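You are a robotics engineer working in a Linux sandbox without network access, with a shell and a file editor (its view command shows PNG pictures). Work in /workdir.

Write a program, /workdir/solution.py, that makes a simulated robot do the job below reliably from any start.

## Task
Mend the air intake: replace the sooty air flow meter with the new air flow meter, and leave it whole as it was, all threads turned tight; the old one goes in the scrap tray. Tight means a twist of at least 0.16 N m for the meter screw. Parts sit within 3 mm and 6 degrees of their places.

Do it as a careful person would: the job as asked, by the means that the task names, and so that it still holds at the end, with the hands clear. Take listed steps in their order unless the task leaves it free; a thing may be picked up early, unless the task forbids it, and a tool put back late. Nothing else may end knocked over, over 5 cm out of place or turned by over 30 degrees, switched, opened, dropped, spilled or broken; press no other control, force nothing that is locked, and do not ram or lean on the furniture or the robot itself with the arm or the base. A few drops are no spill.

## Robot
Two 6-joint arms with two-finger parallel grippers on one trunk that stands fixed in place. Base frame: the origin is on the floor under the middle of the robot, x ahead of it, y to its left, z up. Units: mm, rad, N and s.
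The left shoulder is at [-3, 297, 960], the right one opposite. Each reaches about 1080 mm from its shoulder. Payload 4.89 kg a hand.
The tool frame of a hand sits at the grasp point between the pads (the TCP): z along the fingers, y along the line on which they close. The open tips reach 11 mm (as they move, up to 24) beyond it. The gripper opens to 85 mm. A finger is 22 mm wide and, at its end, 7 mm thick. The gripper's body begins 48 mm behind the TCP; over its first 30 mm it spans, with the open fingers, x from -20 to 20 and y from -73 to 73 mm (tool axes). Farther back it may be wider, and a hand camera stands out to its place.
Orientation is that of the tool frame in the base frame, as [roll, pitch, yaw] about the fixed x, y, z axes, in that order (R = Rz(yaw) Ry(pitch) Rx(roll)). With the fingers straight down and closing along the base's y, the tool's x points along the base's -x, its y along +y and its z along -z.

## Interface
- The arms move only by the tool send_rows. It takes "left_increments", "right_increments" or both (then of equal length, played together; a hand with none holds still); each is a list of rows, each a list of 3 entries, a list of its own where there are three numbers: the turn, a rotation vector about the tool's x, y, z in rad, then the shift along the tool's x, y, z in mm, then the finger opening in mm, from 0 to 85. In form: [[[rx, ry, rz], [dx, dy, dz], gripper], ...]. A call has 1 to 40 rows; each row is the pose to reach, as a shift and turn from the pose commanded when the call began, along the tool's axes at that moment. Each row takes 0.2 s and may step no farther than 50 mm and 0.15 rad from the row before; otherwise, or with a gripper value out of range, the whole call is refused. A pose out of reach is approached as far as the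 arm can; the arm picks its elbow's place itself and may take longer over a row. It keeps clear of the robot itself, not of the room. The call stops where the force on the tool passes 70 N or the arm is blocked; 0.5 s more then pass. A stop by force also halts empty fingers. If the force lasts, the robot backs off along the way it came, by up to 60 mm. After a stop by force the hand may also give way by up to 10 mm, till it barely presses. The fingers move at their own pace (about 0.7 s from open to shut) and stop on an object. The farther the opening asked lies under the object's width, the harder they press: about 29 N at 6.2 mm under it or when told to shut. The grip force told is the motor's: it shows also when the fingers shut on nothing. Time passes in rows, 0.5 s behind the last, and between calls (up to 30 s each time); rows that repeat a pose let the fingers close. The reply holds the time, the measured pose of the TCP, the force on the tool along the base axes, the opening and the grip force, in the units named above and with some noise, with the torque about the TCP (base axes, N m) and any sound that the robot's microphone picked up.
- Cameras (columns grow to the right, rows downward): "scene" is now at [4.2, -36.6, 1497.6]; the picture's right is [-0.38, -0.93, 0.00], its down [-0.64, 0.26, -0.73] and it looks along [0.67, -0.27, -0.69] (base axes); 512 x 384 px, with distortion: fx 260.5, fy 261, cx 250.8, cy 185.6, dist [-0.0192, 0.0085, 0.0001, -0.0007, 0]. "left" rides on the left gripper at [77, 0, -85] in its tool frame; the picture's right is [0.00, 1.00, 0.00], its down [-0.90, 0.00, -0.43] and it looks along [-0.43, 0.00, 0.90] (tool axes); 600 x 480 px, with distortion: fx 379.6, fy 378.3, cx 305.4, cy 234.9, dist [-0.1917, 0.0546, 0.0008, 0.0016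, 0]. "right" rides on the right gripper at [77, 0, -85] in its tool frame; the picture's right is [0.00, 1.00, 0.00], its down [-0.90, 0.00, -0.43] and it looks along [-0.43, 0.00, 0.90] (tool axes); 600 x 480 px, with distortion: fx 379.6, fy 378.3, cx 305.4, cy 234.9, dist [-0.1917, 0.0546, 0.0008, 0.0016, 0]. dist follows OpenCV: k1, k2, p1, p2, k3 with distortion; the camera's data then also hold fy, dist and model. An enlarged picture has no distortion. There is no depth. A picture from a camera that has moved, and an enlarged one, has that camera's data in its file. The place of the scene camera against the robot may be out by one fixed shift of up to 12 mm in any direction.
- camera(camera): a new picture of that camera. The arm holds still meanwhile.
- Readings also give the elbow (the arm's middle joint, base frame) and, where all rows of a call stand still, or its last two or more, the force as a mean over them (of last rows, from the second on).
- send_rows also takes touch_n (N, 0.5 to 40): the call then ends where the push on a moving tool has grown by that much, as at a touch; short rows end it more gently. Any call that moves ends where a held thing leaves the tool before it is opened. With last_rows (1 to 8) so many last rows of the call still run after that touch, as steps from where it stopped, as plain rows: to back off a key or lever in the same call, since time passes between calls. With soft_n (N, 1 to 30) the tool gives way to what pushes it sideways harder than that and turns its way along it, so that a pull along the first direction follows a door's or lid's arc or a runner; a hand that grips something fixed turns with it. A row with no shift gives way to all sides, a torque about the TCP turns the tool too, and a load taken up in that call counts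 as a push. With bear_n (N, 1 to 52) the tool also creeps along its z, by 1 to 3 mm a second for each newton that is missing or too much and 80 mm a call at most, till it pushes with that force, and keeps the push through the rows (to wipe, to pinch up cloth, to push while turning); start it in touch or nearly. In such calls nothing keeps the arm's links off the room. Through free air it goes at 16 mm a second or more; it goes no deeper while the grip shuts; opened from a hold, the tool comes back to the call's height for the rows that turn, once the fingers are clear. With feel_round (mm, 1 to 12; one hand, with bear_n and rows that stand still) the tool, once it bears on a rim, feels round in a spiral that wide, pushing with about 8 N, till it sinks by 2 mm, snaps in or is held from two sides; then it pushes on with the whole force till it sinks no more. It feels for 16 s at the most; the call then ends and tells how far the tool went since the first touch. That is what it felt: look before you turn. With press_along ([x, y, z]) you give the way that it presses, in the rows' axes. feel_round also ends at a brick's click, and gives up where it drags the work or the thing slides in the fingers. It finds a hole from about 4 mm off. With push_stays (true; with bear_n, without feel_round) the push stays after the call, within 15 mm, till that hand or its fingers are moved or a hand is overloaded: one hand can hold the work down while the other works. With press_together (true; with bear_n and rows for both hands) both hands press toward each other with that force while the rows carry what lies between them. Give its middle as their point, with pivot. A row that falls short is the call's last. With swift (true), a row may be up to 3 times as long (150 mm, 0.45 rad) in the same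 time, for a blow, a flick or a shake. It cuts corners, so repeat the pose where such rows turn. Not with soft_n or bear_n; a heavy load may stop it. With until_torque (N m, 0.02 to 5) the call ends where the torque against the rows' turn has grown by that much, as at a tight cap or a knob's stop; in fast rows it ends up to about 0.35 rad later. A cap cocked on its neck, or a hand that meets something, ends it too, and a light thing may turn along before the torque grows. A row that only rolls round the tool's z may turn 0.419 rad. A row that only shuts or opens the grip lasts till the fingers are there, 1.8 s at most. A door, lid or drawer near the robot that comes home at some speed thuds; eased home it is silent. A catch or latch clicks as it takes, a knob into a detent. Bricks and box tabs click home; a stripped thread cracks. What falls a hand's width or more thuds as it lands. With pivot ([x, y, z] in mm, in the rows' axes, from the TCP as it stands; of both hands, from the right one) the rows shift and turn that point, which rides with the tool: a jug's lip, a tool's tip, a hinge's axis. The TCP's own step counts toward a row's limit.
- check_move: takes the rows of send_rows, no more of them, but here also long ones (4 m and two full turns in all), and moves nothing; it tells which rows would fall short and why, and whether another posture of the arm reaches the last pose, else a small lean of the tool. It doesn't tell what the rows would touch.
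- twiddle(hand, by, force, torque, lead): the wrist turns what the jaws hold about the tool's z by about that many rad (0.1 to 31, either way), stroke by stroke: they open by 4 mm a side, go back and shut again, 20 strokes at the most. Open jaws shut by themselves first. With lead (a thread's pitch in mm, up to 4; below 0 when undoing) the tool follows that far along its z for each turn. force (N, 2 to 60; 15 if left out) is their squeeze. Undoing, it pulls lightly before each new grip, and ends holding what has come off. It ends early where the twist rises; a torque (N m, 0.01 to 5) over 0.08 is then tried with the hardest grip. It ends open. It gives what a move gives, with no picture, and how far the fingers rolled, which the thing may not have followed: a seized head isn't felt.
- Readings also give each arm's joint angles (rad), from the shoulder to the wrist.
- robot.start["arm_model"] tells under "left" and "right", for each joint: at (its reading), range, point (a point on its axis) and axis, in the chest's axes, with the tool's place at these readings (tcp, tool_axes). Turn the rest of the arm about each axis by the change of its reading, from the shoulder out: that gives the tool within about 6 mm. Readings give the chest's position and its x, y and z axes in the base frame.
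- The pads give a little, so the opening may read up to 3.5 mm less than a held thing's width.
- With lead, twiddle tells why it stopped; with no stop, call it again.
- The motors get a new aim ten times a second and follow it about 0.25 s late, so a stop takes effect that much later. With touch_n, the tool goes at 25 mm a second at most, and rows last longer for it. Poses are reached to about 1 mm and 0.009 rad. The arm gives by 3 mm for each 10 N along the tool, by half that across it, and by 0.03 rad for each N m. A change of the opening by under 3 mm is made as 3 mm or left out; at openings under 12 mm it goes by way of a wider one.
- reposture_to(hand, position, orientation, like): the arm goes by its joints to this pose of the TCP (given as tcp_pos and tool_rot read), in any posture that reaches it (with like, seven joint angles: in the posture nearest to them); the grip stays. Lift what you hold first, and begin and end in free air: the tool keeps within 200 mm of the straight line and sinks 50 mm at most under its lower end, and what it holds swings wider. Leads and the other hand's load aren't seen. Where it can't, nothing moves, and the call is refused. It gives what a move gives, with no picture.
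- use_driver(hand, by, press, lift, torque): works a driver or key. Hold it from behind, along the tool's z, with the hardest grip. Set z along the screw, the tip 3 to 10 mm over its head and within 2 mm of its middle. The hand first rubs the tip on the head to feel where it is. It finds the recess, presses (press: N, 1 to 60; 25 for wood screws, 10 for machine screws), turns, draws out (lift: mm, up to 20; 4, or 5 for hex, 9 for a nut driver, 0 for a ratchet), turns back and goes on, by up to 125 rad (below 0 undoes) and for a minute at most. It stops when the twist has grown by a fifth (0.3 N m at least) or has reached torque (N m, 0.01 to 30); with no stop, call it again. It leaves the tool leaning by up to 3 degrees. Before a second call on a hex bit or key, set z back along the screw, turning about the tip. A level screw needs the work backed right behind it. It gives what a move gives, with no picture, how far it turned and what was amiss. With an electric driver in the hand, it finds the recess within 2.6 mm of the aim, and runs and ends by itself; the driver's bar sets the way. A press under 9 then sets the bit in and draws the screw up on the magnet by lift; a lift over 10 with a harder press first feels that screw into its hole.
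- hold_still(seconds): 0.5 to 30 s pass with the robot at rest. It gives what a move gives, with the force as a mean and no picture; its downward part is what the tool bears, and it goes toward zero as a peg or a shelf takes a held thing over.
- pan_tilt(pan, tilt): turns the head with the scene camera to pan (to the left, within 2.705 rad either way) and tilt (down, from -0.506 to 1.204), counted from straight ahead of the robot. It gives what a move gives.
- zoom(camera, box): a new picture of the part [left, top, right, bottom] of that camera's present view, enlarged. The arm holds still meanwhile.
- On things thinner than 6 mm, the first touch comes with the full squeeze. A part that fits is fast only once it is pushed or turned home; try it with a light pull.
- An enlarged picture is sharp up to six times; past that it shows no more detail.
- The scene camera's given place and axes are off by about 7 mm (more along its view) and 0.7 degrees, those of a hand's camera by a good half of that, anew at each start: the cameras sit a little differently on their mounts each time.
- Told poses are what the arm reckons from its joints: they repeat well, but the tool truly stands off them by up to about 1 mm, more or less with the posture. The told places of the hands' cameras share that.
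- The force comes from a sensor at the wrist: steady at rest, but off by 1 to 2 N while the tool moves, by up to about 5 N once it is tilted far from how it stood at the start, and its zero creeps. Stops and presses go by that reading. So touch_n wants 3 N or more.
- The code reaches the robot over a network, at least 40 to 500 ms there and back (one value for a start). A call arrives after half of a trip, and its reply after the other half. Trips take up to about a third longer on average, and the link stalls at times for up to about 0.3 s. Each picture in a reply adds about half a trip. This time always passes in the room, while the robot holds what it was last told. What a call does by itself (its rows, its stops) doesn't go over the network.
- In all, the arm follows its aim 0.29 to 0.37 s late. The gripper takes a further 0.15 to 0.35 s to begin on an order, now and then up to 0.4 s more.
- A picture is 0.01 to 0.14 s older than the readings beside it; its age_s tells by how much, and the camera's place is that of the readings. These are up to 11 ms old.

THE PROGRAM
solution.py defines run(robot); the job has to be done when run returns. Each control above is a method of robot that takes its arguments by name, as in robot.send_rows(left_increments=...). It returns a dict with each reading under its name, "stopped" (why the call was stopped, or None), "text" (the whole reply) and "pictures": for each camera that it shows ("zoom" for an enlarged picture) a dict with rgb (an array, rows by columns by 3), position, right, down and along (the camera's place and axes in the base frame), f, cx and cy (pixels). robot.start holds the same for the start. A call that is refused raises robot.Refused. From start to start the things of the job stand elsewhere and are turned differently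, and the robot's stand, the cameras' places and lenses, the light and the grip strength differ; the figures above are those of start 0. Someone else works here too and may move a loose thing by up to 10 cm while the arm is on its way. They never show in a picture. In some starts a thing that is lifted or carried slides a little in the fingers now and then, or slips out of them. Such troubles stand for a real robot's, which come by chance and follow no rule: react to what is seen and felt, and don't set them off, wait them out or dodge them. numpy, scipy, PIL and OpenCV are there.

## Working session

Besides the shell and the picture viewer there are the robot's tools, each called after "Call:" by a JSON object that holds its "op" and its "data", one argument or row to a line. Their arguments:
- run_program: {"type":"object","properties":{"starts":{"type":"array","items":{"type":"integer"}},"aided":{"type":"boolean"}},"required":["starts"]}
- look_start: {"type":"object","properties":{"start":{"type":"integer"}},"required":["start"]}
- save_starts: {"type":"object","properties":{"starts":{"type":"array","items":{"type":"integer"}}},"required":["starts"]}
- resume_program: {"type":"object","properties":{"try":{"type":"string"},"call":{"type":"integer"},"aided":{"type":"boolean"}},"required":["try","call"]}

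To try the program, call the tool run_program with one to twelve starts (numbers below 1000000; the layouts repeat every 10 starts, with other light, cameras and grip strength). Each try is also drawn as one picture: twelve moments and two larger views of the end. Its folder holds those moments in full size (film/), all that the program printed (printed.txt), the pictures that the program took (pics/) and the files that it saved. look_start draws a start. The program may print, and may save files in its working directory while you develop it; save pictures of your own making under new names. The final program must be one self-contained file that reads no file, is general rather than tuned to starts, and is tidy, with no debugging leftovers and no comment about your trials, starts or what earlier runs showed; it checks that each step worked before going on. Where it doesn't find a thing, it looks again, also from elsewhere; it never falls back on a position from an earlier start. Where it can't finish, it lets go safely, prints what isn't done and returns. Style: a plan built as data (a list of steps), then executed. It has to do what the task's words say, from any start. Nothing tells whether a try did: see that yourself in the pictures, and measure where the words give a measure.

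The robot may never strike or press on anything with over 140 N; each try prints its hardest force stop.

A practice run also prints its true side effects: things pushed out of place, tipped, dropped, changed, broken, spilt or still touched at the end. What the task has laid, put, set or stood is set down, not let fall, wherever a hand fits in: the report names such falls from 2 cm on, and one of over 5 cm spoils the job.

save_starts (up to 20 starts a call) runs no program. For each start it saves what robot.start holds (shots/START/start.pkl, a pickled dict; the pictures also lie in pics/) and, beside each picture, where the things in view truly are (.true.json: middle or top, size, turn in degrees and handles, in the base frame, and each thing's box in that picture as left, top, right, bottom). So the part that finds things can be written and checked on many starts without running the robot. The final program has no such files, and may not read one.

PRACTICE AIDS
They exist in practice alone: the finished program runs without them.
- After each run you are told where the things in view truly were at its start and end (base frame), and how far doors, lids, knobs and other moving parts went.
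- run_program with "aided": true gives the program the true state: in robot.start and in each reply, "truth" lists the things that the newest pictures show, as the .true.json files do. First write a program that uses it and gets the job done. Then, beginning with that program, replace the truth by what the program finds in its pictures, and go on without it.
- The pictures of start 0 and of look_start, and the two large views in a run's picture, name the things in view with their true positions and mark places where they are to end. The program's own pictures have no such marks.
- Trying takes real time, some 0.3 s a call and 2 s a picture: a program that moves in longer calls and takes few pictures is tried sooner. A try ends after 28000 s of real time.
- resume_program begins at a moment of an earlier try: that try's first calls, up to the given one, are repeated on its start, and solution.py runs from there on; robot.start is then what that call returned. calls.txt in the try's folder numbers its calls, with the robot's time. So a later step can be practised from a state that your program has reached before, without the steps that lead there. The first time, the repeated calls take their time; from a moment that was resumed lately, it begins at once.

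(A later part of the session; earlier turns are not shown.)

```bash
cd /workdir/dev; cat p00_head.py p10_arm.py
```

```text
"""Replace the sooty air flow meter of the air intake with the new one."""
import collections
import functools
import itertools
import math

import cv2
import numpy as np
from scipy import ndimage
from scipy.optimize import least_squares
from scipy.spatial import ConvexHull
from scipy.spatial.transform import Rotation


# ---------------------------------------------------------------- geometry

UP = np.array([0.0, 0.0, 1.0])
CAMERA_AT = np.array([77.0, 0.0, -85.0])
GIVE = 0.3  # mm that an arm gives along the tool for each N


class Trouble(Exception):
    """A step did not work out."""


class Cramped(Trouble):
    """The fingers cannot get round a thing."""


class Slipped(Trouble):
    """The thing in the fingers has left them, at about the given pose."""

    def __init__(self, name, pose):
        super().__init__(f"the {name} slipped out of the fingers")
        self.name, self.pose = name, pose


def unit(v):
    v = np.asarray(v, float)
    return v / np.linalg.norm(v)


def turn(vector):
    return Rotation.from_rotvec(vector).as_matrix()


def turn_of(matrix):
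    return Rotation.from_matrix(matrix).as_rotvec()


def rz(angle):
    return turn([0.0, 0.0, angle])


def heading(yaw):
    return np.array([math.cos(yaw), math.sin(yaw), 0.0])


def yaw_of(v):
    return math.atan2(v[1], v[0])


def wrap(angle, period=2 * math.pi):
    return (angle + period / 2) % period - period / 2


def flat(v):
    return np.array([v[0], v[1], 0.0])


def at_height(p, z):
    return np.array([p[0], p[1], z])


def facing(yaw, lean=0.0):
    """Tool axes with the fingers down, leaning towards yaw, and the camera behind them."""
    return rz(yaw + math.pi) @ np.diag([1.0, -1.0, -1.0]) @ turn([0.0, -lean, 0.0])


def finger_reach(width):
    """How far the finger tips stand beyond the TCP at this opening."""
    return 24.0 - 57.15 + math.sqrt(57.15 ** 2 - (width / 2 - 6.5) ** 2)


class Pose:
    """Where a thing is: its origin and its axes."""

    def __init__(self, p, R=None):
        self.p, self.R = np.array(p, float), np.eye(3) if R is None else np.array(R, float)

    def __call__(self, points):
        return np.asarray(points, float) @ self.R.T + self.p

    def __matmul__(self, other):
        return Pose(self(other.p), self.R @ other.R)

    def inverse(self):
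        return Pose(-self.p @ self.R, self.R.T)

    @property
    def yaw(self):
        return yaw_of(self.R[:, 0])

    @property
    def tilt(self):
        return math.acos(min(1.0, max(-1.0, self.R[2, 2])))

    def moved(self, shift):
        return Pose(self.p + shift, self.R)

    def backed(self, distance):
        """The same pose, that far back along its own z."""
        return self.moved(-distance * self.R[:, 2])


class Chain:
    """Kinematics of one arm, from the model that the robot gives."""

    def __init__(self, model, chest, axes):
        self.used = [i for i, a in enumerate(model["axis"]) if np.linalg.norm(a) > 0.5]
        self.zero = np.array(model["at"])[self.used]
        self.range = np.array(model["range"])[self.used]
        self.points = np.array(model["point"])[self.used] @ axes + chest
        self.axes = np.array([unit(model["axis"][i]) for i in self.used]) @ axes
        self.tcp = np.array(model["tcp"]) @ axes + chest
        self.tool = Rotation.from_matrix(axes.T @ np.array(model["tool_axes"]).T).as_matrix()
        self.roll_sign = math.copysign(1.0, self.axes[5] @ self.tool[:, 2])
        self.span = np.linalg.norm(np.diff(np.vstack([self.points[1:], self.tcp]), axis=0), axis=1).sum()

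    def forward(self, q):
        turns = turn(self.axes * (q - self.zero)[:, None])
        R, t, points, axes = np.eye(3), np.zeros(3), [], []
        for point, axis, step in zip(self.points, self.axes, turns):
            points.append(R @ point + t)
            axes.append(R @ axis)
            t = t + R @ (point - step @ point)
            R = R @ step
        return R @ self.tcp + t, R @ self.tool, np.array(points), np.array(axes)

    def solve(self, tool, q):
        """Joint angles near q for a pose, or None. The last joint is left unbounded."""
        low, high = self.range[:, 0].copy(), self.range[:, 1].copy()
        low[2], low[5], high[5] = 0.12, -20.0, 20.0
        q = np.clip(q, low, high)
        for _ in range(40):
            here, axes_now, points, axes = self.forward(q)
            miss = np.r_[tool.p - here, 300 * turn_of(tool.R @ axes_now.T)]
            if np.linalg.norm(miss) < 0.3:
                return q
            J = np.c_[np.cross(axes, here - points), 300 * axes].T
            step = np.linalg.solve(J.T @ J + 25 * np.eye(6), J.T @ miss)
            q = np.clip(q + step * min(1.0, 0.4 / np.abs(step).max()), low, high)
        return None

    def allows(self, q, margin=0.04):
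        return q is not None and np.all(q > self.range[:, 0] + margin) and np.all(q < self.range[:, 1] - margin)

    def posture(self, tool):
        """Joint angles for a pose in the usual elbow-up posture, or None if out of reach."""
        if np.linalg.norm(tool.p - self.points[1]) > self.span:
            return None
        q = self.solve(tool, self.zero)
        if q is not None:
            q[5] = wrap(q[5])
        return q if self.allows(q, 0.08) else None

    def line(self, start, q, goal):
        """A straight move as a function of 0 to 1, rolled the way round that the last joint
        allows, and the angle that it turns through."""
        z = start.R.T @ goal.R[:, 2]
        swing = np.cross(UP, z)
        swing *= math.atan2(np.linalg.norm(swing), z[2]) / max(np.linalg.norm(swing), 1e-9)
        roll = turn_of((start.R @ turn(swing)).T @ goal.R)[2]

        def along(s):
            return Pose(start.p + s * (goal.p - start.p), start.R @ turn(s * swing) @ rz(s * roll))

        if abs(q[5]) + abs(roll) + np.linalg.norm(swing) > 2.0:
            for s in (0.25, 0.5, 0.75, 1.0):
                solved = self.solve(along(s), q)
                q = q if solved is None else solved
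            if abs(q[5]) > math.pi:
                roll -= math.copysign(2 * math.pi, q[5]) * self.roll_sign
        return along, math.hypot(np.linalg.norm(swing), roll)


# ---------------------------------------------------------------- one arm

class Arm:
    """One arm with its gripper: moves in base coordinates and keeps the newest readings."""

    def __init__(self, robot, side):
        self.robot, self.side = robot, side
        start = robot.start
        self.chain = Chain(start["arm_model"][side], np.array(start["chest position"], float),
                           np.array(start["chest axes"], float))
        self.base = flat(self.chain.points[0])
        self.read(start)
        self.opening = min(85.0, self.width)
        self.aim, self.landings = self.tool, 1
        self.load = self.stopped = None

    def read(self, reply):
        self.tool = Pose(reply[self.side + "_tcp_pos"],
                         Rotation.from_euler("xyz", reply[self.side + "_tool_rot"]).as_matrix())
        self.force = np.array(reply[self.side + "_contact_force"], float)
        self.moment = np.array(reply[self.side + "_moment"], float)
        self.width = float(reply[self.side + "_width"])
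        self.q = np.array(reply[self.side + "_joint angles"], float)[self.chain.used]
        return reply

    @property
    def roll(self):
        """How far the last joint has turned the tool about its z."""
        return self.chain.roll_sign * self.q[5]

    def call(self, name, **arguments):
        """Use a control that moves this arm; raises Slipped if its load has gone."""
        try:
            reply = self.read(getattr(self.robot, name)(**arguments))
        except self.robot.Refused as refusal:
            raise Trouble(f"the robot refused {name}: {refusal}")
        self.aim, self.landings, self.stopped = self.tool, 1, reply["stopped"]
        self.check_load()
        return reply

    def check_load(self):
        if self.load and self.width < 0.6 * self.load.width:
            lost, self.load = self.load, None
            raise Slipped(lost.name, self.tool @ lost.in_hand)

    def send(self, rows, **options):
        """Play rows of (turn, shift) in the tool's axes. Each call lands a little off its aim,
        so the commanded pose is tracked as a running mean of the landings."""
        aim, landings = self.aim @ Pose(rows[-1][1], turn(rows[-1][0])), self.landings
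        reply = self.call("send_rows", **self.increments(rows), **options)
        off, twist = self.tool.p - aim.p, turn_of(aim.R.T @ self.tool.R)
        if reply["stopped"]:
            return reply
        if "bear_n" in options:
            self.aim, self.landings = aim.backed(-(off - GIVE * self.force) @ aim.R[:, 2]), landings
        elif np.linalg.norm(off) < 1.6 and np.linalg.norm(twist) < 0.025:
            self.landings = min(landings + 1, 4)
            self.aim = Pose(aim.p + off / self.landings, aim.R @ turn(twist / self.landings))
        return reply

    def path(self, goals, step, pace):
        """Poses on straight lines through some goals, at most step mm and pace rad apart."""
        poses, start, q = [], self.aim, self.q
        for goal in goals:
            along, angle = self.chain.line(start, q, goal)
            n = max(1, math.ceil(max(np.linalg.norm(goal.p - start.p) / step, angle / pace)))
            poses += [along(k / n) for k in range(1, n + 1)]
            start, q = goal, self.chain.posture(goal)
            q = self.q if q is None else q
        return poses

    def rows_to(self, poses):
        """Rows through some poses; their turns run on past half a turn without a jump."""
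        rows, last = [], np.zeros(3)
        for row in (self.aim.inverse() @ pose for pose in poses):
            short = turn_of(row.R)
            last = short - 2 * math.pi * unit(short) if np.linalg.norm(short - last) > math.pi else short
            rows.append((last, row.p))
        return rows

    def increments(self, rows):
        return {self.side + "_increments": [[[float(x) for x in r], [float(x) for x in d], self.opening] for r, d in rows]}

    def reaches(self, goals):
        """Whether the robot, which keeps clear of itself, would let the arm through some poses."""
        try:
            reply = self.robot.check_move(**self.increments(self.rows_to(self.path(goals, 90.0, 0.35)[:40])))
        except self.robot.Refused:
            return False
        return "would fall short" not in reply["text"]

    def move(self, *goals, step, **options):
        """Go along straight lines through some poses; returns why it stopped, or None."""
        poses = self.path(goals, step, 0.14)
        for first in range(0, len(poses), 40):
            stopped = self.send(self.rows_to(poses[first:first + 40]), **options)["stopped"]
            if stopped:
                return stopped
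        return None

    def go(self, *goals, step=None):
        """A move through free air, which has to arrive."""
        for way in (goals, goals[-1:]):
            stopped = self.move(*way, step=step or (32.0 if self.load else 45.0))
            if stopped:
                raise Trouble(f"the {self.side} arm was stopped: {stopped}")
            miss = goals[-1].inverse() @ self.tool
            if np.linalg.norm(miss.p) < 2.5 and np.linalg.norm(turn_of(miss.R)) < 0.03:
                return
            if np.linalg.norm(miss.p) > 30.0 or np.linalg.norm(turn_of(miss.R)) > 0.3:
                break
        raise Trouble(f"the {self.side} arm does not reach {np.round(goals[-1].p)}")

    def feel(self, goal, force=5.0, step=3.0):
        """Go towards a pose till something is touched; returns how far short it stopped."""
        start = self.tool.p
        self.move(goal, step=step, touch_n=force)
        return float((goal.p - self.tool.p) @ unit(goal.p - start))

    def grip(self, opening):
        self.opening = float(opening)
        self.send([(np.zeros(3), np.zeros(3))])
        return self.width

    def rest(self, seconds=0.5):
        """The mean force while the robot stands still."""
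        self.read(self.robot.hold_still(seconds=seconds))
        self.check_load()
        return self.force
```

```bash
cd /workdir/dev; cat p20_view.py p25_eye.py p30_shape.py
```

```text
# ---------------------------------------------------------------- pictures

class View:
    """A picture with its camera. mount (turn, shift in the camera's axes) corrects the told pose."""

    def __init__(self, picture, mount):
        self.rgb = np.ascontiguousarray(picture["rgb"]).astype(np.uint8)
        self.told_p = np.array(picture["position"], float)
        axes = np.array([picture["right"], picture["down"], picture["along"]], float).T
        self.told_R = Rotation.from_matrix(axes).as_matrix()
        self.focal = np.array([picture["f"], picture.get("fy", picture["f"])], float)
        self.centre = np.array([picture["cx"], picture["cy"]], float)
        dist = picture.get("dist")
        self.dist = np.zeros(5) if dist is None else np.array(dist, float)
        self.size = np.array(self.rgb.shape[1::-1], float)
        self.remount(mount)

    def remount(self, mount):
        self.p = self.told_p + self.told_R @ mount[3:]
        self.R = self.told_R @ turn(mount[:3])

    def project(self, points):
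        local = (np.asarray(points, float) - self.p) @ self.R
        depth = np.maximum(local[..., 2], 1.0)
        x, y = local[..., 0] / depth, local[..., 1] / depth
        if self.dist.any():
            k1, k2, p1, p2, k3 = self.dist
            r2 = np.minimum(x * x + y * y, 2.5)
            gain = 1 + r2 * (k1 + r2 * (k2 + r2 * k3))
            x, y = (x * gain + 2 * p1 * x * y + p2 * (r2 + 2 * x * x),
                    y * gain + p1 * (r2 + 2 * y * y) + 2 * p2 * x * y)
        return np.stack([x, y], -1) * self.focal + self.centre

    def rays(self, pixels):
        pixels = np.asarray(pixels, float)
        xy = (pixels.reshape(-1, 2) - self.centre) / self.focal
        if self.dist.any():
            xy = cv2.undistortPoints(xy[:, None], np.eye(3), self.dist)[:, 0]
        rays = np.c_[xy, np.ones(len(xy))] @ self.R.T
        return (rays / np.linalg.norm(rays, axis=1, keepdims=True)).reshape(pixels.shape[:-1] + (3,))

    def on_level(self, pixels, z):
        rays = self.rays(pixels)
        return self.p + rays * ((z - self.p[2]) / np.minimum(rays[..., 2], -1e-3))[..., None]

    def scale(self, point):
        """Pixels for each mm at that point."""
        return self.focal[0] / max((np.asarray(point) - self.p) @ self.R[:, 2], 1.0)

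    def shows(self, points, margin=2.0):
        pixels = self.project(points)
        return np.all((pixels > margin) & (pixels < self.size - 1 - margin), axis=-1)

    def sample(self, image, points):
        """Values of an image of this view at a 2-D array of points in the room."""
        pixels = self.project(points).astype(np.float32)
        return cv2.remap(image, pixels, None, cv2.INTER_LINEAR, borderMode=cv2.BORDER_REPLICATE)

    def logs(self):
        """Logarithms of red, green and blue, so that steps count alike in light and shadow."""
        return np.log(cv2.GaussianBlur(self.rgb.astype(np.float32), (0, 0), 0.9) + 8.0)


def brightness(view):
    return view.logs.mean(axis=2)


def darkness(view):
    return -brightness(view)


def whiteness(view):
    return view.logs.min(axis=2)


def warmth(view):
    return view.logs[..., 0] - view.logs[..., 2]


def redness(view):
    return view.logs[..., 0] - view.logs[..., 1]


def greenness(view):
    return view.logs[..., 1] - (view.logs[..., 0] + view.logs[..., 2]) / 2


def blackness(view):
    """High on dark, colourless things; the bench stays low even where it lies in shadow."""
    return 5.0 - brightness(view) - 2.0 * warmth(view)


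def greyness(view):
    """Like blackness, but high on black things even where they shine."""
    return darkness(view) - 4.0 * warmth(view)


def drabness(view):
    """High on dark, dull things, also against the red tray."""
    return darkness(view) - 2.0 * redness(view)


def level_grid(centre, half, pitch):
    """A square of points on the level of centre; rows run along y, columns along x."""
    steps = np.arange(-half, half + pitch / 2, pitch)
    x, y = np.meshgrid(steps, steps)
    return np.asarray(centre, float) + np.stack([x, y, 0 * x], -1)


def meet(sightings):
    """The point nearest to the rays (view, pixel), and how far the worst ray misses it."""
    A, b, parts = np.zeros((3, 3)), np.zeros(3), []
    for view, pixel in sightings:
        ray = view.rays(pixel)
        across = np.eye(3) - np.outer(ray, ray)
        A, b = A + across, b + across @ view.p
        parts.append((across, view.p))
    point = np.linalg.lstsq(A, b, rcond=None)[0]
    return point, max(np.linalg.norm(across @ (point - p)) for across, p in parts)


def round_scores(view, image, centre, half, inner, outer):
    """For level points about centre, how far the image within the inner radii stands above all
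    four quarters of the band between the outer radii. Returns the points and their scores."""
    pitch = inner[1] / 10
    n = math.ceil(outer[1] / pitch)
    grid = level_grid(centre, half + n * pitch, pitch)
    patch = view.sample(image, grid)
    y, x = np.mgrid[-n:n + 1, -n:n + 1] * pitch
    r = np.hypot(x, y)

    def mean(where):
        return cv2.filter2D(patch, -1, (where / where.sum()).astype(np.float32))[n:-n, n:-n]

    band = (r >= outer[0]) & (r <= outer[1])
    quarters = [mean(band & side) for side in (x > abs(y), x < -abs(y), y > abs(x), y < -abs(x))]
    scores = mean((r >= inner[0]) & (r <= inner[1])) - (np.max(quarters, axis=0) + np.mean(quarters, axis=0)) / 2
    grid = grid[n:-n, n:-n]
    return grid, np.where(view.shows(grid), scores, -1.0)


def trace_circle(view, image, centre, radius, reach, ridge=False):
    """Fit a level circle, within reach of a guess, to the edge where the image falls outwards,
    or to its ridge. Returns its centre, its radius and the share of the rim that lies on it."""
    angles = np.linspace(0, 2 * math.pi, 72, endpoint=False)
    spokes = np.stack([np.cos(angles), np.sin(angles), 0 * angles], -1)
    centre, share = np.array(centre, float), 0.0
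    for span in (reach, max(reach / 2.5, 0.5)):
        steps = radius + np.linspace(-span, span, 41)
        values = view.sample(image, centre + spokes[:, None] * steps[None, :, None])
        values = ndimage.gaussian_filter1d(values, 1.0, axis=1)
        peaks = values - values.min(axis=1, keepdims=True) if ridge else -np.gradient(values, axis=1)
        weight = np.clip(peaks - 0.6 * peaks.max(axis=1, keepdims=True), 0, None) + 1e-12
        weight *= np.abs(np.arange(41) - peaks.argmax(axis=1)[:, None]) <= 10
        rim = spokes[:, :2] * ((weight * steps).sum(axis=1) / weight.sum(axis=1))[:, None]
        tolerance = max(0.08, 0.5 / view.scale(centre))
        fit = least_squares(lambda x: np.linalg.norm(rim - x[:2], axis=1) - x[2], [0.0, 0.0, radius],
                            loss="cauchy", f_scale=tolerance)
        centre, radius = centre + [fit.x[0], fit.x[1], 0.0], fit.x[2]
        share = np.mean(np.abs(fit.fun) < 2 * tolerance)
    return centre, radius, share


def find_hole(view, guess, radius, reach, contrast=0.3):
    """The middle of a dark round hole on the level of the guess, or None."""
    image = darkness(view)
    grid, scores = round_scores(view, image, guess, reach, (0, 0.9 * radius), (1.1 * radius, 1.4 * radius))
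    best = np.unravel_index(scores.argmax(), scores.shape)
    if scores[best] < contrast:
        return None
    centre, found, share = trace_circle(view, image, grid[best], radius, 0.25 * radius)
    return centre if share > 0.6 and abs(found / radius - 1) < 0.12 else None


def fit_mount(sightings, marks, apart):
    """The camera's error on its mount and the places of two level marks, that far apart, from
    sightings (view, number of the mark, pixel). Also returns the misses in mm."""
    spread = np.array([0.005] * 3 + [2.5] * 3)

    def misses(x):
        a, b = places = x[6:].reshape(2, 3)
        out = [0.1 * x[:6] / spread, [3 * (np.linalg.norm(a - b) - apart), 3 * (a[2] - b[2])]]
        for view, k, pixel in sightings:
            view.remount(x[:6])
            out.append((view.project(places[k]) - pixel) / view.scale(places[k]))
        return np.concatenate(out)

    fit = least_squares(misses, np.r_[np.zeros(6), np.ravel(marks)], x_scale=np.r_[spread, np.ones(6)])
    return fit.x[:6], fit.x[6:].reshape(2, 3), np.abs(misses(fit.x)[8:])


class Eye:
    """A camera of the robot; arm is the arm that carries it, if any."""

    def __init__(self, robot, name, arm=None):
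        self.robot, self.name, self.arm = robot, name, arm
        self.mount = np.zeros(6)
        self.wide = View(robot.start["pictures"][name], self.mount)
        if arm:
            self.in_tool = arm.tool.inverse() @ Pose(self.wide.told_p, self.wide.told_R)

    def view(self, picture):
        view = View(picture, self.mount)
        arm = self.arm
        view.hand = hand_parts(arm.tool, arm.width)[:2] if arm else []
        view.load = [(arm.tool @ arm.load.in_hand)(part) for part in arm.load.parts] if arm and arm.load else []
        return view

    def picture(self):
        picture = self.robot.camera(camera=self.name)["pictures"][self.name]
        self.wide = View(picture, self.mount)
        return self.view(picture)

    def look(self, target, half):
        """An enlarged picture of what lies within half mm of target."""
        wide = self.wide
        if self.arm:
            camera = self.arm.tool @ self.in_tool
            wide.told_p, wide.told_R = camera.p, camera.R
        wide.remount(self.mount)
        angles = np.linspace(0, 2 * math.pi, 12, endpoint=False)
        ray = unit(target - wide.p)
        right = unit(np.cross(wide.R[:, 1], ray))
        rim = target + half * (np.outer(np.cos(angles), right) + np.outer(np.sin(angles), np.cross(ray, right)))
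        pixels = wide.project(rim)
        low, high = pixels.min(axis=0), pixels.max(axis=0)
        extent = np.minimum(np.maximum(high - low, wide.size / 8), wide.size)
        low = np.clip((low + high - extent) / 2, 0, wide.size - extent)
        box = [float(x) for x in np.r_[low, low + extent]]
        return self.view(self.robot.zoom(camera=self.name, box=box)["pictures"]["zoom"])


# ---------------------------------------------------------------- shapes and their outlines

def block(x, y, z, edge=0.0):
    """Corners of a box, given by its three ranges, with its edges rounded off."""
    corners = np.array([[a, b, c] for a in x for b in y for c in z], float)
    if not edge:
        return corners
    inward = np.sign(corners.mean(axis=0) - corners) * edge
    bevels = np.array([[0, 1, 1], [1, 0, 1], [1, 1, 0], [1, 0.3, 0.3], [0.3, 1, 0.3], [0.3, 0.3, 1]])
    return (corners[:, None] + inward[:, None] * bevels).reshape(-1, 3)


def lathe(profile, x=0.0, y=0.0, sides=24):
    """A round solid about an upright axis, from (radius, height) pairs."""
    a = np.linspace(0, 2 * math.pi, sides, endpoint=False)
    return np.vstack([np.c_[x + r * np.cos(a), y + r * np.sin(a), np.full(sides, z)] for r, z in profile])


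def slab(corners, z):
    return np.array([[x, y, h] for x, y in corners for h in z], float)


class Solid:
    """Convex parts at a pose in the room."""

    def __init__(self, parts, pose):
        self.pose, self.parts = pose, [pose(part) for part in parts]
        self.faces = [np.unique(ConvexHull(part).equations.round(4), axis=0) for part in self.parts]

    def distance(self, points):
        """How far points are outside, never overstated; below 0 inside."""
        return np.min([(points @ f[:, :3].T + f[:, 3]).max(axis=-1) for f in self.faces], axis=0)

    def hides(self, eye, points):
        hidden = np.zeros(points.shape[:-1], bool)
        for f in self.faces:
            rate = (points - eye) @ f[:, :3].T
            at = -(f[:, :3] @ eye + f[:, 3]) / np.where(rate == 0, 1e-9, rate)
            enter, leave = np.where(rate < 0, at, 0.0).max(axis=-1), np.where(rate >= 0, at, 1.0).min(axis=-1)
            hidden |= enter < np.minimum(leave, 0.995)
        return hidden


def skin(parts, gap):
    """Points spread over a model's corners and edges, about gap apart."""
    points = []
    for part in parts:
        for a, b in itertools.combinations(part[ConvexHull(part).vertices], 2):
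            points.append(np.linspace(a, b, 2 + int(np.linalg.norm(a - b) / gap)))
    points = np.vstack(points)
    points = points[Solid(parts, Pose(np.zeros(3))).distance(points) > -0.8]
    chosen, far = [], np.linalg.norm(points - points.mean(axis=0), axis=1)
    while far.max() > gap or not chosen:
        chosen.append(points[far.argmax()])
        far = np.minimum(far if len(chosen) > 1 else np.inf, np.linalg.norm(points - chosen[-1], axis=1))
    return np.array(chosen)


def paint(view, parts, shrink=1):
    """The mask that convex parts (in room coordinates) cover in a view, made smaller by shrink."""
    mask = np.zeros((int(view.size[1]) // shrink, int(view.size[0]) // shrink), np.uint8)
    for part in parts:
        part = part[(part - view.p) @ view.R[:, 2] > 10.0]
        if len(part):
            pixels = np.clip((view.project(part) + 0.5) / shrink - 0.5, -4000, 4000)
            cv2.fillConvexPoly(mask, cv2.convexHull(np.round(pixels * 8).astype(np.int32)), 1, shift=3)
    return mask


def outline(view, parts, pose, gap, ignored):
    """Points of the model that form its outline in a view, with their outward normals there."""
    placed = [pose(part) for part in parts]
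    cover = paint(view, placed) | ignored
    points, normals = [np.zeros((0, 3))], [np.zeros((0, 2))]
    for world in placed:
        pixels = view.project(world)
        hull = cv2.convexHull(pixels.astype(np.float32), returnPoints=False)[:, 0]
        hull = np.r_[hull, hull[0]]
        edges = np.diff(pixels[hull], axis=0)
        lengths = np.linalg.norm(edges, axis=1) + 1e-9
        ends = np.cumsum(lengths)
        along = np.arange(gap / 2, min(ends[-1], 6000.0), gap)
        k = np.searchsorted(ends, along)
        s = (1 - (ends[k] - along) / lengths[k])[:, None]
        points.append(world[hull[k]] * (1 - s) + world[hull[k + 1]] * s)
        normals.append(edges[k][:, ::-1] * [1, -1] / lengths[k][:, None])
    points, normals = np.vstack(points), np.vstack(normals)
    inside = view.shows(points, 5.0)
    points, normals = points[inside], normals[inside]
    outside = np.round(view.project(points) + 2.5 * normals).astype(int)
    free = cover[outside[:, 1], outside[:, 0]] == 0
    return points[free], normals[free]


def find_edges(image, pixels, normals, reach, least):
    """Offsets along the normals to the best fall of the image, and whether there is one."""
    steps = np.arange(-math.ceil(reach) - 2, math.ceil(reach) + 3, dtype=float)
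    lines = (pixels[:, None] + normals[:, None] * steps[None, :, None]).astype(np.float32)
    profile = cv2.remap(image, lines, None, cv2.INTER_LINEAR, borderMode=cv2.BORDER_REPLICATE)
    fall = profile[:, :-2] - profile[:, 2:]
    steps = steps[1:-1]
    best = (fall * np.exp(-0.5 * (steps / (reach + 1)) ** 2))[:, 1:-1].argmax(axis=1) + 1
    rows = np.arange(len(best))
    before, peak, after = fall[rows, best - 1], fall[rows, best], fall[rows, best + 1]
    shift = np.clip((after - before) / np.maximum(4 * peak - 2 * before - 2 * after, 1e-6), -0.5, 0.5)
    return steps[best] + shift, peak > least


def fit_outline(views, feature, parts, pose, stiff, reaches, least, solids=(), ignored=None, axes=np.eye(3)):
    """Move a model till its outline lies on the edges where the feature falls outwards. stiff
    holds the expected errors (turns about and shifts along axes; 0 locks one), reaches the search
    widths in mm. Returns the pose and the share of the outline that found its edge."""
    stiff = np.array(stiff, float)
    free = stiff > 0
    images = [feature(view) for view in views]
    ignored = ignored or [0] * len(views)
    first, total, share = pose, np.zeros(6), 0.0
    for reach in reaches:
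        rows, misses, count = [np.zeros((0, 6))], [np.zeros(0)], 0
        for view, image, mask in zip(views, images, ignored):
            scale = view.scale(pose.p)
            world, normals = outline(view, parts, pose, max(3.0, 0.4 * scale), mask)
            for solid in solids:
                seen = ~solid.hides(view.p, world)
                world, normals = world[seen], normals[seen]
            if not len(world):
                continue
            pixels = view.project(world)
            offsets, good = find_edges(image, pixels, normals, max(1.5, reach * scale), least)
            pull = np.stack([((view.project(world + 0.1 * e) - pixels) * normals).sum(axis=1) for e in np.eye(3)], -1)
            rows.append((np.c_[np.cross(world - pose.p, pull) @ axes, pull @ axes] * 10 / scale)[good])
            misses.append(offsets[good] / scale)
            count += len(world)
        J, miss = np.vstack(rows)[:, free], np.concatenate(misses)
        if len(miss) < 8:
            return first, 0.0
        width = max(reach / 3, 0.5 / scale, 0.1)
        hold, step = (3 * width / stiff[free]) ** 2, np.zeros(free.sum())
        for _ in range(6):
            weight = 1 / (1 + ((miss - J @ step) / width) ** 2)
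            step = np.linalg.solve(J.T @ (J * weight[:, None]) + np.diag(hold),
                                   J.T @ (miss * weight) - hold * total[free])
        share = np.sum(np.abs(miss - J @ step) < max(0.4, 1.2 / scale)) / count
        total[free] += step
        full = np.zeros(6)
        full[free] = step
        pose = Pose(pose.p + axes @ full[3:], turn(axes @ full[:3]) @ pose.R)
    return pose, share


def blobs(image, levels, least, most):
    """Outlines of the patches that stand by each of the levels above the image's median."""
    areas = []
    for level in np.median(image) + np.array(levels):
        mask = cv2.morphologyEx((image > level).astype(np.uint8), cv2.MORPH_OPEN, np.ones((2, 2), np.uint8))
        for contour in cv2.findContours(mask, cv2.RETR_LIST, cv2.CHAIN_APPROX_SIMPLE)[0]:
            area, middle = cv2.contourArea(contour, True), contour[:, 0].mean(axis=0)
            if contour.min() < 2 or np.any(contour[:, 0].max(axis=0) > np.array(image.shape[::-1]) - 3):
                continue
            if least < -area < most and not any(abs(area / a - 1) < 0.06 and np.abs(middle - m).max() < 8 for a, m in areas):
                areas.append((area, middle))
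                yield contour


def centroid(mask):
    m = cv2.moments(mask, True)
    return np.array([m["m10"], m["m01"]]) / max(m["m00"], 1.0), m["m00"]


def lay_on_blob(view, contour, parts, level, period, convex):
    """The upright pose at which a model best covers a blob, and how well it does (0 to 1).
    The model's origin is on the given level; with none, the blob's size tells it."""
    shrink = 2 if cv2.contourArea(contour) > 1200 else 1
    blob = np.zeros((int(view.size[1]) // shrink, int(view.size[0]) // shrink), np.uint8)
    cv2.fillPoly(blob, [(cv2.convexHull(contour) if convex else contour) * 8 // shrink], 1, shift=3)
    pixel, area = centroid(blob)
    corners = np.vstack(parts)
    middle = (corners.min(axis=0) + corners.max(axis=0)) / 2
    ray = view.rays(pixel * shrink)
    if ray[2] > -0.2:
        return None, 0.0
    distance = 600.0 if level is None else (level + middle[2] - view.p[2]) / ray[2]

    def lay(yaw, distance):
        aim = pixel
        for step in range(3):
            ray = view.rays(aim * shrink)
            if level is not None:
                distance = (level + middle[2] - view.p[2]) / min(ray[2], -0.1)
            pose = Pose(view.p + distance * ray - rz(yaw) @ middle, rz(yaw))
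            mask = paint(view, [pose(part) for part in parts], shrink)
            painted, covered = centroid(mask)
            if not covered or (step == 0 and level is not None and not 0.4 < covered / area < 2.5):
                return 0.0, yaw, distance, pose
            aim, distance = aim + pixel - painted, distance * math.sqrt(covered / area)
        both = cv2.countNonZero(mask & blob)
        return both / (covered + area - both), yaw, distance, pose

    best = (0.0, 0.0, distance, None)
    for yaw in np.arange(0.0, period - 0.01, math.pi / 8):
        best = max(best, lay(yaw, best[2]), key=lambda b: b[0])
    for step in (0.2, 0.1, 0.05) if best[0] > 0.5 else ():
        best = max(best, lay(best[1] - step, best[2]), lay(best[1] + step, best[2]), key=lambda b: b[0])
    return best[3], best[0]


def spot(view, image, levels, parts, level, period, fits=lambda pose: True, convex=True, least=0.7):
    """The upright pose of a model that best explains some bright blob of the image, or None."""
    best = (least, None)
    for contour in blobs(image, levels, 60, image.size / 3):
        pose, score = lay_on_blob(view, contour, parts, level, period, convex)
        if score > best[0] and fits(pose):
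            best = (score, pose)
    return best[1]


def silhouette(view, image, around, size, ignored):
    """The patches near a point on which the image stands out from the background."""
    rows, columns = np.indices(image.shape)
    pixel = view.project(around)
    near = (np.hypot(columns - pixel[0], rows - pixel[1]) < size * view.scale(around)) & (ignored == 0)
    if near.sum() < 100:
        return np.zeros(image.shape, np.uint8)
    low, high = np.percentile(image[near], [45, 85])
    mask = cv2.morphologyEx(((image > 0.6 * low + 0.4 * high) & (ignored == 0)).astype(np.uint8),
                            cv2.MORPH_OPEN, np.ones((3, 3), np.uint8))
    labels, count = ndimage.label(mask)
    weights = np.bincount(labels[near], minlength=count + 1) * (np.arange(count + 1) > 0)
    return ndimage.binary_fill_holes((weights > 0.25 * weights.max())[labels]).astype(np.uint8)


def search_poses(views, feature, parts, around, solids, ignored):
    """The likeliest poses of a thing that may lie any way near a point, from its silhouettes in
    several views. solids are what it can neither enter nor be seen through."""
    points = skin(parts, 8.0)
    middle = points.mean(axis=0)
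    points, size = points - middle, np.linalg.norm(points - middle, axis=1).max()
    masks = [silhouette(view, feature(view), around, size, mask) for view, mask in zip(views, ignored)]
    if not all(mask.any() for mask in masks):
        return []
    around = meet([(view, centroid(mask)[0]) for view, mask in zip(views, masks)])[0]

    pitch, n = size / 14, 22
    grid = around + pitch * np.moveaxis(np.mgrid[-n:n + 1, -n:n + 1, -n:n + 1], 0, -1).reshape(2 * n + 1, -1, 3)
    outside = sum(np.clip(-solid.distance(grid), 0, None) for solid in solids)
    for view, mask, unknown in zip(views, masks, ignored):
        away = view.sample(cv2.distanceTransform(1 - (mask | unknown), cv2.DIST_L2, 3), grid) / view.scale(around)
        for solid in solids:
            away[solid.hides(view.p, grid)] = 0.0
        outside = np.maximum(outside, away)
    outside = ndimage.gaussian_filter(outside.reshape([2 * n + 1] * 3), 0.5)
    field = np.stack([outside, *np.gradient(outside, pitch)], -1)

    turns = Rotation.random(900, random_state=1).as_matrix()
    shifts = np.zeros((len(turns), 1, 3))
    for step in range(24):
        arms = points @ turns.transpose(0, 2, 1)
        cells = np.clip(np.round((arms + shifts) / pitch).astype(int) + n, 0, 2 * n)
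        values = field[cells[..., 0], cells[..., 1], cells[..., 2]]
        cost, push = (values[..., 0] ** 2).mean(axis=1), -values[..., 1:] * values[..., :1]
        shifts += 2.5 * push.mean(axis=1, keepdims=True)
        turns = turn(4.0 * np.cross(arms, push).mean(axis=1) / size ** 2) @ turns
        if step in (7, 15):
            keep = np.argsort(cost)[:len(cost) // 3]
            turns, shifts = turns[keep], shifts[keep]

    small = [mask[2::4, 2::4][:mask.shape[0] // 4, :mask.shape[1] // 4] for mask in masks]
    ranked = []
    for R, shift, miss in zip(turns, shifts[:, 0], cost):
        pose = Pose(around + shift - R @ middle, R)
        covered = [(paint(view, [pose(part) for part in parts], 4) & mask).sum() / max(mask.sum(), 1)
                   for view, mask in zip(views, small)]
        ranked.append((np.mean(covered) - 0.1 * math.sqrt(miss), pose))
    poses = []
    for _, pose in sorted(ranked, key=lambda r: -r[0]):
        if all(np.linalg.norm(turn_of(pose.R.T @ other.R)) > 0.5 for other in poses):
            poses.append(pose)
    return poses[:3]
```

```bash
cd /workdir/dev; cat p35_things.py p40_room.py
```

```text
# ---------------------------------------------------------------- the things of the job

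def pipe(radius, x, z):
    return lathe([(radius, x[0]), (radius, x[1])], sides=16)[:, [2, 0, 1]] + [0, 0, z]


# A meter's origin lies on its probe's axis under the flange; y points to the connector.
EARS = np.array([[-25.0, 5.0, 0.0], [24.0, -11.0, 0.0]])
EAR_TOP, PROBE, HEAD_TOP = 6.2, 44.0, 18.0
METER = [block((-13.7, 13.7), (-12.7, 12.7), (0, 17.8), 1.5), block((-11.6, 11.6), (10, 26.8), (4.3, 13.6), 1.4),
         lathe([(8.0, 0), (8.0, 2.1 - PROBE), (5.9, -PROBE)], sides=20),
         slab([(-13, -11.4), (-13, 11.7), (-22, 10.1), (-22, 0.6)], (0, 6.1)),
         slab([(13, -11.2), (13, 11.0), (21, -7.1), (21, -16.1)], (0, 6.1))]
METER += [lathe([(6.5, 0), (6.5, 6.1)], x, y, 16) for x, y, _ in EARS]

# The intake shares the frame of the meter that sits in it.
SEAT = 95.0
INTAKE = [block((-141, 104), (-60, 60), (-SEAT, 6 - SEAT)), pipe(35, (-50, 90), -42), pipe(41, (-132, -48), -42),
          block((68, 76), (-44, 44), (-89, 2))]

# A screw's origin is the middle of its head's top, which stands this high over a meter's flange.
SCREW_TIGHT, SCREW_FREE = 10.2, 15.0
SCREW_HEAD, SCREW_LENGTH, SCREW_RING, PITCH = 9.0, 15.5, 3.25, 0.8
RECESS, STROKE, TIGHT = 3.4, 1.5 * math.pi, 0.16
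SCREW = [lathe([(3.8, 0), (4.5, -1), (4.5, -3.7)], sides=12), lathe([(2.5, -3.7), (2.5, -SCREW_LENGTH)], sides=12)]

# The driver's origin is its tip; its flats face y and every 60 degrees from there.
HEXAGON = [15.25 * heading(k * math.pi / 3)[:2] for k in range(6)]
HANDLE = [np.vstack([slab(HEXAGON, (79.5, 119.2)), lathe([(13.4, 75.4), (12.9, 122.5), (9.5, 126.2)], sides=18)]),
          lathe([(11.0, 56), (12.3, 60.6), (10.6, 69)], sides=18)]
HANDLE_MIDDLE = 100.0
SHANK = [lathe([(2.8, 6.6), (3, 7.5), (3, 56)], sides=16)]
DRIVER = HANDLE + [lathe([(0.8, 0), (3, 7), (3, 56)], sides=12)]

# What stands on the bench has its origin on the bench.
STAND_TOP, STAND_HOLE = 50.0, 9.75
STAND = [block((-42, 42), (-70, 70), (0, STAND_TOP))]
STAND_HOLES = np.array([[0.0, -36.0, STAND_TOP], [0.0, 36.0, STAND_TOP]])
RACK_TOP, RACK_DEPTH, RACK_HOLE = 60.0, 55.0, 3.4
RACK = [block((-45, 45), (-30, 30), (0, RACK_TOP)), block((-45, 45), (-70, -30), (0, 20))]
TRAY_FLOOR = 4.0
TRAY = [block((-68, 68), (-53, 53), (0, TRAY_FLOOR))]
TRAY += [block(x, y, (0, 25)) for s in (-1, 1) for x, y in (((s * 62, s * 69), (-50, 50)), ((-65, 65), (s * 47, s * 54)))]
LEAFLET = [np.array([[x, y, z] for x in (-210, 210) for y, z in ((0, 0), (160, 0), (153, 265))], float)]
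BENCH = [block((-3000, 3000), (-3000, 3000), (-100, 0))]

Kind = collections.namedtuple("Kind", "parts seen feature levels height period")
KINDS = {
    "stand": Kind(STAND, STAND, warmth, np.arange(0.1, 0.6, 0.07), 0.0, math.pi),
    "rack": Kind(RACK, RACK, warmth, np.arange(0.1, 0.6, 0.07), 0.0, 2 * math.pi),
    "tray": Kind(TRAY, [np.vstack(TRAY)], redness, np.arange(0.35, 0.9, 0.13), 0.0, math.pi),
    "leaflet": Kind(LEAFLET, [LEAFLET[0][[0, 2, 3, 5]]], whiteness, np.arange(0.1, 0.9, 0.04), 0.0, 2 * math.pi),
    "intake": Kind(INTAKE, INTAKE, blackness, np.arange(0.2, 1.2, 0.14), SEAT, 2 * math.pi),
    "driver": Kind(DRIVER, HANDLE, greenness, np.arange(0.2, 0.65, 0.1), RACK_TOP - RACK_DEPTH, 0.1),
    "new meter": Kind(METER, METER, greyness, np.arange(-0.4, 1.8, 0.15), None, None),
    "old meter": Kind(METER, METER, drabness, np.arange(-0.1, 1.0, 0.15), None, None),
}
EDGES = {"driver": (greenness, 0.05), "new meter": (darkness, 0.08), "old meter": (drabness, 0.08)}

Grasp = collections.namedtuple("Grasp", "tool width cost")


def grasp_at(tips, along, closing, width, cost=0.0):
    """A grasp in a thing's frame: where the shut finger tips are, and the ways in which the
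    fingers point and close."""
    along, closing = unit(along), unit(closing)
    axes = np.column_stack([np.cross(closing, along), closing, along])
    return Grasp(Pose(np.asarray(tips, float) - finger_reach(width) * along, axes), width, cost)


def head_grasps():
    """Across a meter's head above the wings, or from the head's back to the connector's end."""
    for side in (-1, 1):
        for angle in np.radians(np.arange(-90, 91, 15)):
            s, c = math.sin(angle), math.cos(angle)
            yield grasp_at([0, -6 * s, 8 + 11 * abs(s)], [0, -s, -c], [side, 0, 0], 28.0, 0.1)
            if angle < 1.4:
                yield grasp_at([-9 * s, 7, 3.8 + 11 * abs(s)], [-s, 0, -c], [0, side, 0], 40.0)


def probe_grasps():
    """Across a meter's probe, or from its end to the head's top: good only for moving the meter."""
    for side, angle in itertools.product((-1, 1), np.radians(np.arange(7, 360, 15))):
        inward = heading(angle)
        yield grasp_at(4.5 * inward + (HEAD_TOP - PROBE) / 2 * UP, inward, side * UP, HEAD_TOP + PROBE, 0.4)
        for pitch, depth in ((-0.35, 32.0), (0.0, 31.0), (0.0, 23.0), (0.0, 15.5), (0.4, 28.0), (0.8, 28.0)):
            along = math.cos(pitch) * inward + math.sin(pitch) * UP
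            yield grasp_at(4.5 * along - depth * UP, along, side * np.cross(inward, UP), 16.0, 0.3)


def ear_grasps():
    """On the faces of an ear, with the fingers beside the head: good only for moving the meter."""
    body = Solid(METER[:3], Pose(np.zeros(3)))
    for ear, side, angle in itertools.product(EARS, (-1, 1), np.radians(np.arange(7, 360, 15))):
        along, across = heading(angle), heading(angle + math.pi / 2)
        for aside in (0.0, 4.0, -4.0, 7.0, -7.0):
            tips = ear + EAR_TOP / 2 * UP + 4.0 * along + aside * across
            fingers = [tips + x * across - back * along + z * UP for x in (-11, 0, 11) for back in (0, 15, 30, 45) for z in (-5, 5)]
            if body.distance(np.array(fingers)).min() > 2.0:
                yield grasp_at(tips, along, side * UP, EAR_TOP, 0.7)
                break


HEAD_GRASPS = list(head_grasps())
METER_GRASPS = HEAD_GRASPS + list(probe_grasps()) + list(ear_grasps())
RACK_LEANS = np.radians(np.arange(0, 51, 5))


def driver_grasps(leans):
    """On the handle, best on its flats, with the fingers leaning away from the blade's line."""
    for k, lean, depth in itertools.product(range(12), leans, (13.0, 8.0, 3.0)):
        closing = heading(math.pi / 2 + k * math.pi / 6)
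        along = math.sin(lean) * np.cross(closing, UP) - math.cos(lean) * UP
        tips = (HANDLE_MIDDLE + 2.0 - 14.0 * math.cos(lean) ** 8) * UP + depth * along
        yield grasp_at(tips, along, closing, 30.5 if k % 2 else 27.0, 1.0 * (k % 2) + (13.0 - depth) / 10)


def drives_well(in_hand, width):
    """Whether the driver sits in the fingers straight and deep enough, and on its flats."""
    return in_hand.tilt > math.pi - 0.07 and np.linalg.norm(in_hand.p[:2]) < 4.5 and in_hand.p[2] < 116.0 and width < 29.0


class Load:
    """What a hand holds: its pose in the tool's frame, and the opening at which it is held."""

    def __init__(self, name, parts, in_hand, width):
        self.name, self.parts, self.in_hand, self.width = name, parts, in_hand, width
        self.points, self.handle = skin(parts, 7.0), in_hand


# What points up in a meter that lies at rest; the first, with the connector up, is the handiest.
RESTS = [(0.13, 0.98, 0.15), (0.0, -0.93, 0.37), (0.57, -0.72, 0.39), (-0.82, -0.49, 0.3)]


def lying_meters(place, rests=RESTS):
    """Poses at which a meter rests on its probe's end and one side of its head, about a place."""
    corners = np.vstack(METER)
    poses = []
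    for up in map(unit, rests):
        axes = turn(math.acos(up[2]) * unit(np.cross(up, UP)))
        turned = corners @ axes.T
        origin = -at_height((turned.min(axis=0) + turned.max(axis=0)) / 2, turned[:, 2].min())
        poses += [Pose(place, rz(yaw)) @ Pose(origin, axes) for yaw in np.radians(np.arange(0, 360, 30))]
    return poses


# ---------------------------------------------------------------- keeping clear of things

def hand_balls(opening):
    """Groups of balls (x, y, z, radius) in the tool's axes that cover fingers, body and camera."""
    half = min(opening, 85.0) / 2
    tip = finger_reach(2 * half)
    fingers = [[(x, s * (half + y), tip - z, 0) for x in (-11, 0, 11) for y in (0, 7.5) for z in (0, 10, 20, 30)]
               + [(0, s * (half + 13), tip - 44, 13), (0, s * (half + 15), tip - 62, 15)] for s in (-1, 1)]
    body = [(0, y, -68, 21) for y in (-half - 10, -20, 0, 20, half + 10)] + [(0, 0, -110, 40), (0, 0, -150, 42)]
    others = [body, [(82, 0, -97, 27), (50, 0, -120, 25)], [(0, 0, -195, 42), (0, 0, -245, 50)]]
    return [np.array(group, float) for group in fingers + others]


def round_balls(balls):
    """A convex part round some balls."""
    ways = np.array([w for w in itertools.product((-1, 0, 1), repeat=3) if any(w)], float)
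    ways /= np.linalg.norm(ways, axis=1, keepdims=True)
    return (balls[:, None, :3] + balls[:, None, 3:] * ways).reshape(-1, 3)


def hand_parts(tool, opening):
    return [tool(round_balls(group)) for group in hand_balls(opening)]


def arm_balls(arm, q):
    """Balls in the room that cover an arm's wrist and forearm."""
    joints = arm.chain.forward(q)[2]
    line = np.vstack([np.linspace(joints[4], joints[3], 3), np.linspace(joints[3], joints[2], 6)[1:]])
    return np.c_[line, np.full(len(line), 52.0)]


Stance = collections.namedtuple("Stance", "tool ray cost swing")


class Room:
    """The things whose places are known, and ways for the arms between them."""

    def __init__(self):
        self.things, self.failures = {}, []

    def __getitem__(self, name):
        return self.things[name].pose

    def __contains__(self, name):
        return name in self.things

    def put(self, name, pose, parts=None):
        self.things[name] = Solid(parts or KINDS[name].parts, pose)

    def put_arm(self, arm):
        balls = arm_balls(arm, arm.q)
        parts = hand_parts(arm.tool, arm.width) + [round_balls(balls[:3]), round_balls(balls[2:])]
        self.put(arm.side + " arm", Pose(np.zeros(3)), parts)

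    def failures_near(self, tool):
        """How often an arm has failed to get to a tool pose much like this one."""
        return sum(np.linalg.norm(tool.p - other.p) < 80.0 and np.trace(tool.R.T @ other.R) > 2.95 for other in self.failures)

    def remove(self, name):
        self.things.pop(name, None)

    def others(self, *names):
        return [solid for name, solid in self.things.items() if name not in names]

    def gap(self, balls, skip=()):
        return min([(solid.distance(balls[:, :3]) - balls[:, 3]).min() for solid in self.others(*skip)] + [200.0])

    def hand_gap(self, tool, opening, skip=()):
        balls = np.vstack(hand_balls(opening))
        return self.gap(np.c_[tool(balls[:, :3]), balls[:, 3]], skip)

    def clearance(self, arm, tool, opening=None, skip=(), q=None, loaded=True):
        """The least gap that an arm and its load keep at a pose; -inf if it is out of reach."""
        gap = self.hand_gap(tool, max(arm.opening, arm.width) if opening is None else opening, skip)
        if loaded and arm.load:
            points = (tool @ arm.load.in_hand)(arm.load.points)
            gap = min(gap, self.gap(np.c_[points, np.zeros(len(points))], skip))
        if gap < -5.0:
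            return gap
        q = arm.chain.posture(tool) if q is None else q
        return -math.inf if q is None else min(gap, self.gap(arm_balls(arm, q), skip))

    def passes(self, arm, goals, least):
        """Whether an arm gets through some poses on straight lines, keeping that clear."""
        start, q = arm.aim, arm.q
        for goal in goals:
            along, angle = arm.chain.line(start, q, goal)
            n = max(1, math.ceil(max(np.linalg.norm(goal.p - start.p) / 18.0, angle / 0.15)))
            for k in range(1, n + 1):
                q = arm.chain.solve(along(k / n), q)
                if not arm.chain.allows(q, 0.01) or self.clearance(arm, along(k / n), q=q) < least:
                    return False
            start = goal
        return True

    def ways(self, arm, goal):
        """Ways to a pose, the simplest first: straight, over the top, or by way of the arm's front."""
        def raised(tool, height):
            tool = Pose(at_height(tool.p, max(height, tool.p[2])), tool.R)
            for _ in range(10):
                if arm.chain.posture(tool) is not None:
                    break
                tool = tool.moved(15.0 * unit(flat(arm.base - tool.p)))
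            return tool

        yield [goal]
        level = self["bench"].p[2] if "bench" in self else arm.aim.p[2] - 200.0
        for upright in (False, True):
            for height in level + np.array([150.0, 200.0, 260.0, 320.0]):
                way = [raised(arm.aim, height), raised(goal, height), goal]
                if upright:
                    middle = flat(way[0].p + way[1].p) / 2 - arm.base
                    near = arm.base + min(np.linalg.norm(middle), 680.0) * unit(middle)
                    way.insert(1, Pose(at_height(near, height), facing(yaw_of(middle))))
                yield way

    def way_to(self, arm, goal):
        """A way through free air to a pose, or None."""
        ends = min(self.clearance(arm, arm.aim, q=arm.q), self.clearance(arm, goal))
        for least in (18.0, 8.0) if ends > -math.inf else ():
            for way in self.ways(arm, goal):
                if self.passes(arm, way, min(least, ends - 1.0)) and arm.reaches(way):
                    return way
        return None

    def travel(self, arm, goal, opening=None):
        """Take an arm to a pose through free air."""
        if opening is not None and abs(opening - arm.opening) > 0.5:
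            arm.opening = float(opening)
        way = self.way_to(arm, goal)
        if way is None:
            self.failures.append(goal)
            raise Trouble(f"there is no clear way for the {arm.side} arm to {np.round(goal.p)}")
        arm.go(*way)

    def stances(self, arm, target, distance, pitch, upright, skip):
        """Tool poses from which the hand's camera sees a point, about pitch away from straight down."""
        outward = yaw_of(target - arm.base)
        screens = [solid for solid in self.others(*skip) if solid.distance(target[None])[0] > 3.0]
        for swing, more, farther in itertools.product(np.radians(np.arange(-150, 151, 30)), (0.0, 0.25, 0.5), (0.0, 50.0)):
            ray = math.sin(pitch + more) * heading(outward + swing) - math.cos(pitch + more) * UP
            axes = facing(outward + swing, more if upright else pitch + more - math.radians(14))
            camera = target - (distance + farther) * ray
            if not any(solid.hides(camera, target[None])[0] for solid in screens):
                cost = (1.5 if upright else 0.7) * more + farther / 400 + 0.01 * abs(swing)
                yield Stance(Pose(camera - axes @ CAMERA_AT, axes), ray, cost, swing)

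    def spread(self, arm, stances, visited, count):
        """Takes clear stances out of a list, as unlike each other and those visited as may be."""
        def worth(stance):
            if visited + chosen:
                return min(np.linalg.norm(stance.ray - other.ray) for other in visited + chosen) - 1.5 * stance.cost
            return -stance.cost - 0.05 * abs(abs(stance.swing) - math.pi / 2)

        chosen = []
        while stances and len(visited + chosen) < count:
            stance = stances.pop(max(range(len(stances)), key=lambda k: worth(stances[k])))
            if self.clearance(arm, stance.tool) > 18.0:
                chosen.append(stance)
        chosen.sort(key=lambda stance: stance.swing)
        if chosen and np.trace(arm.aim.R.T @ chosen[-1].tool.R) > np.trace(arm.aim.R.T @ chosen[0].tool.R):
            chosen.reverse()
        return chosen

    def tour(self, arm, target, distance, pitch, count, upright=False, skip=()):
        """Takes the hand's camera round a point, and yields at each of so many stops; pitch is in degrees."""
        stances, visited = list(self.stances(arm, target, distance, math.radians(pitch), upright, skip)), []
        for _ in range(5):
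            for stance in self.spread(arm, stances, visited, count):
                way = self.way_to(arm, stance.tool)
                if way:
                    arm.go(*way)
                    visited.append(stance)
                    yield
```

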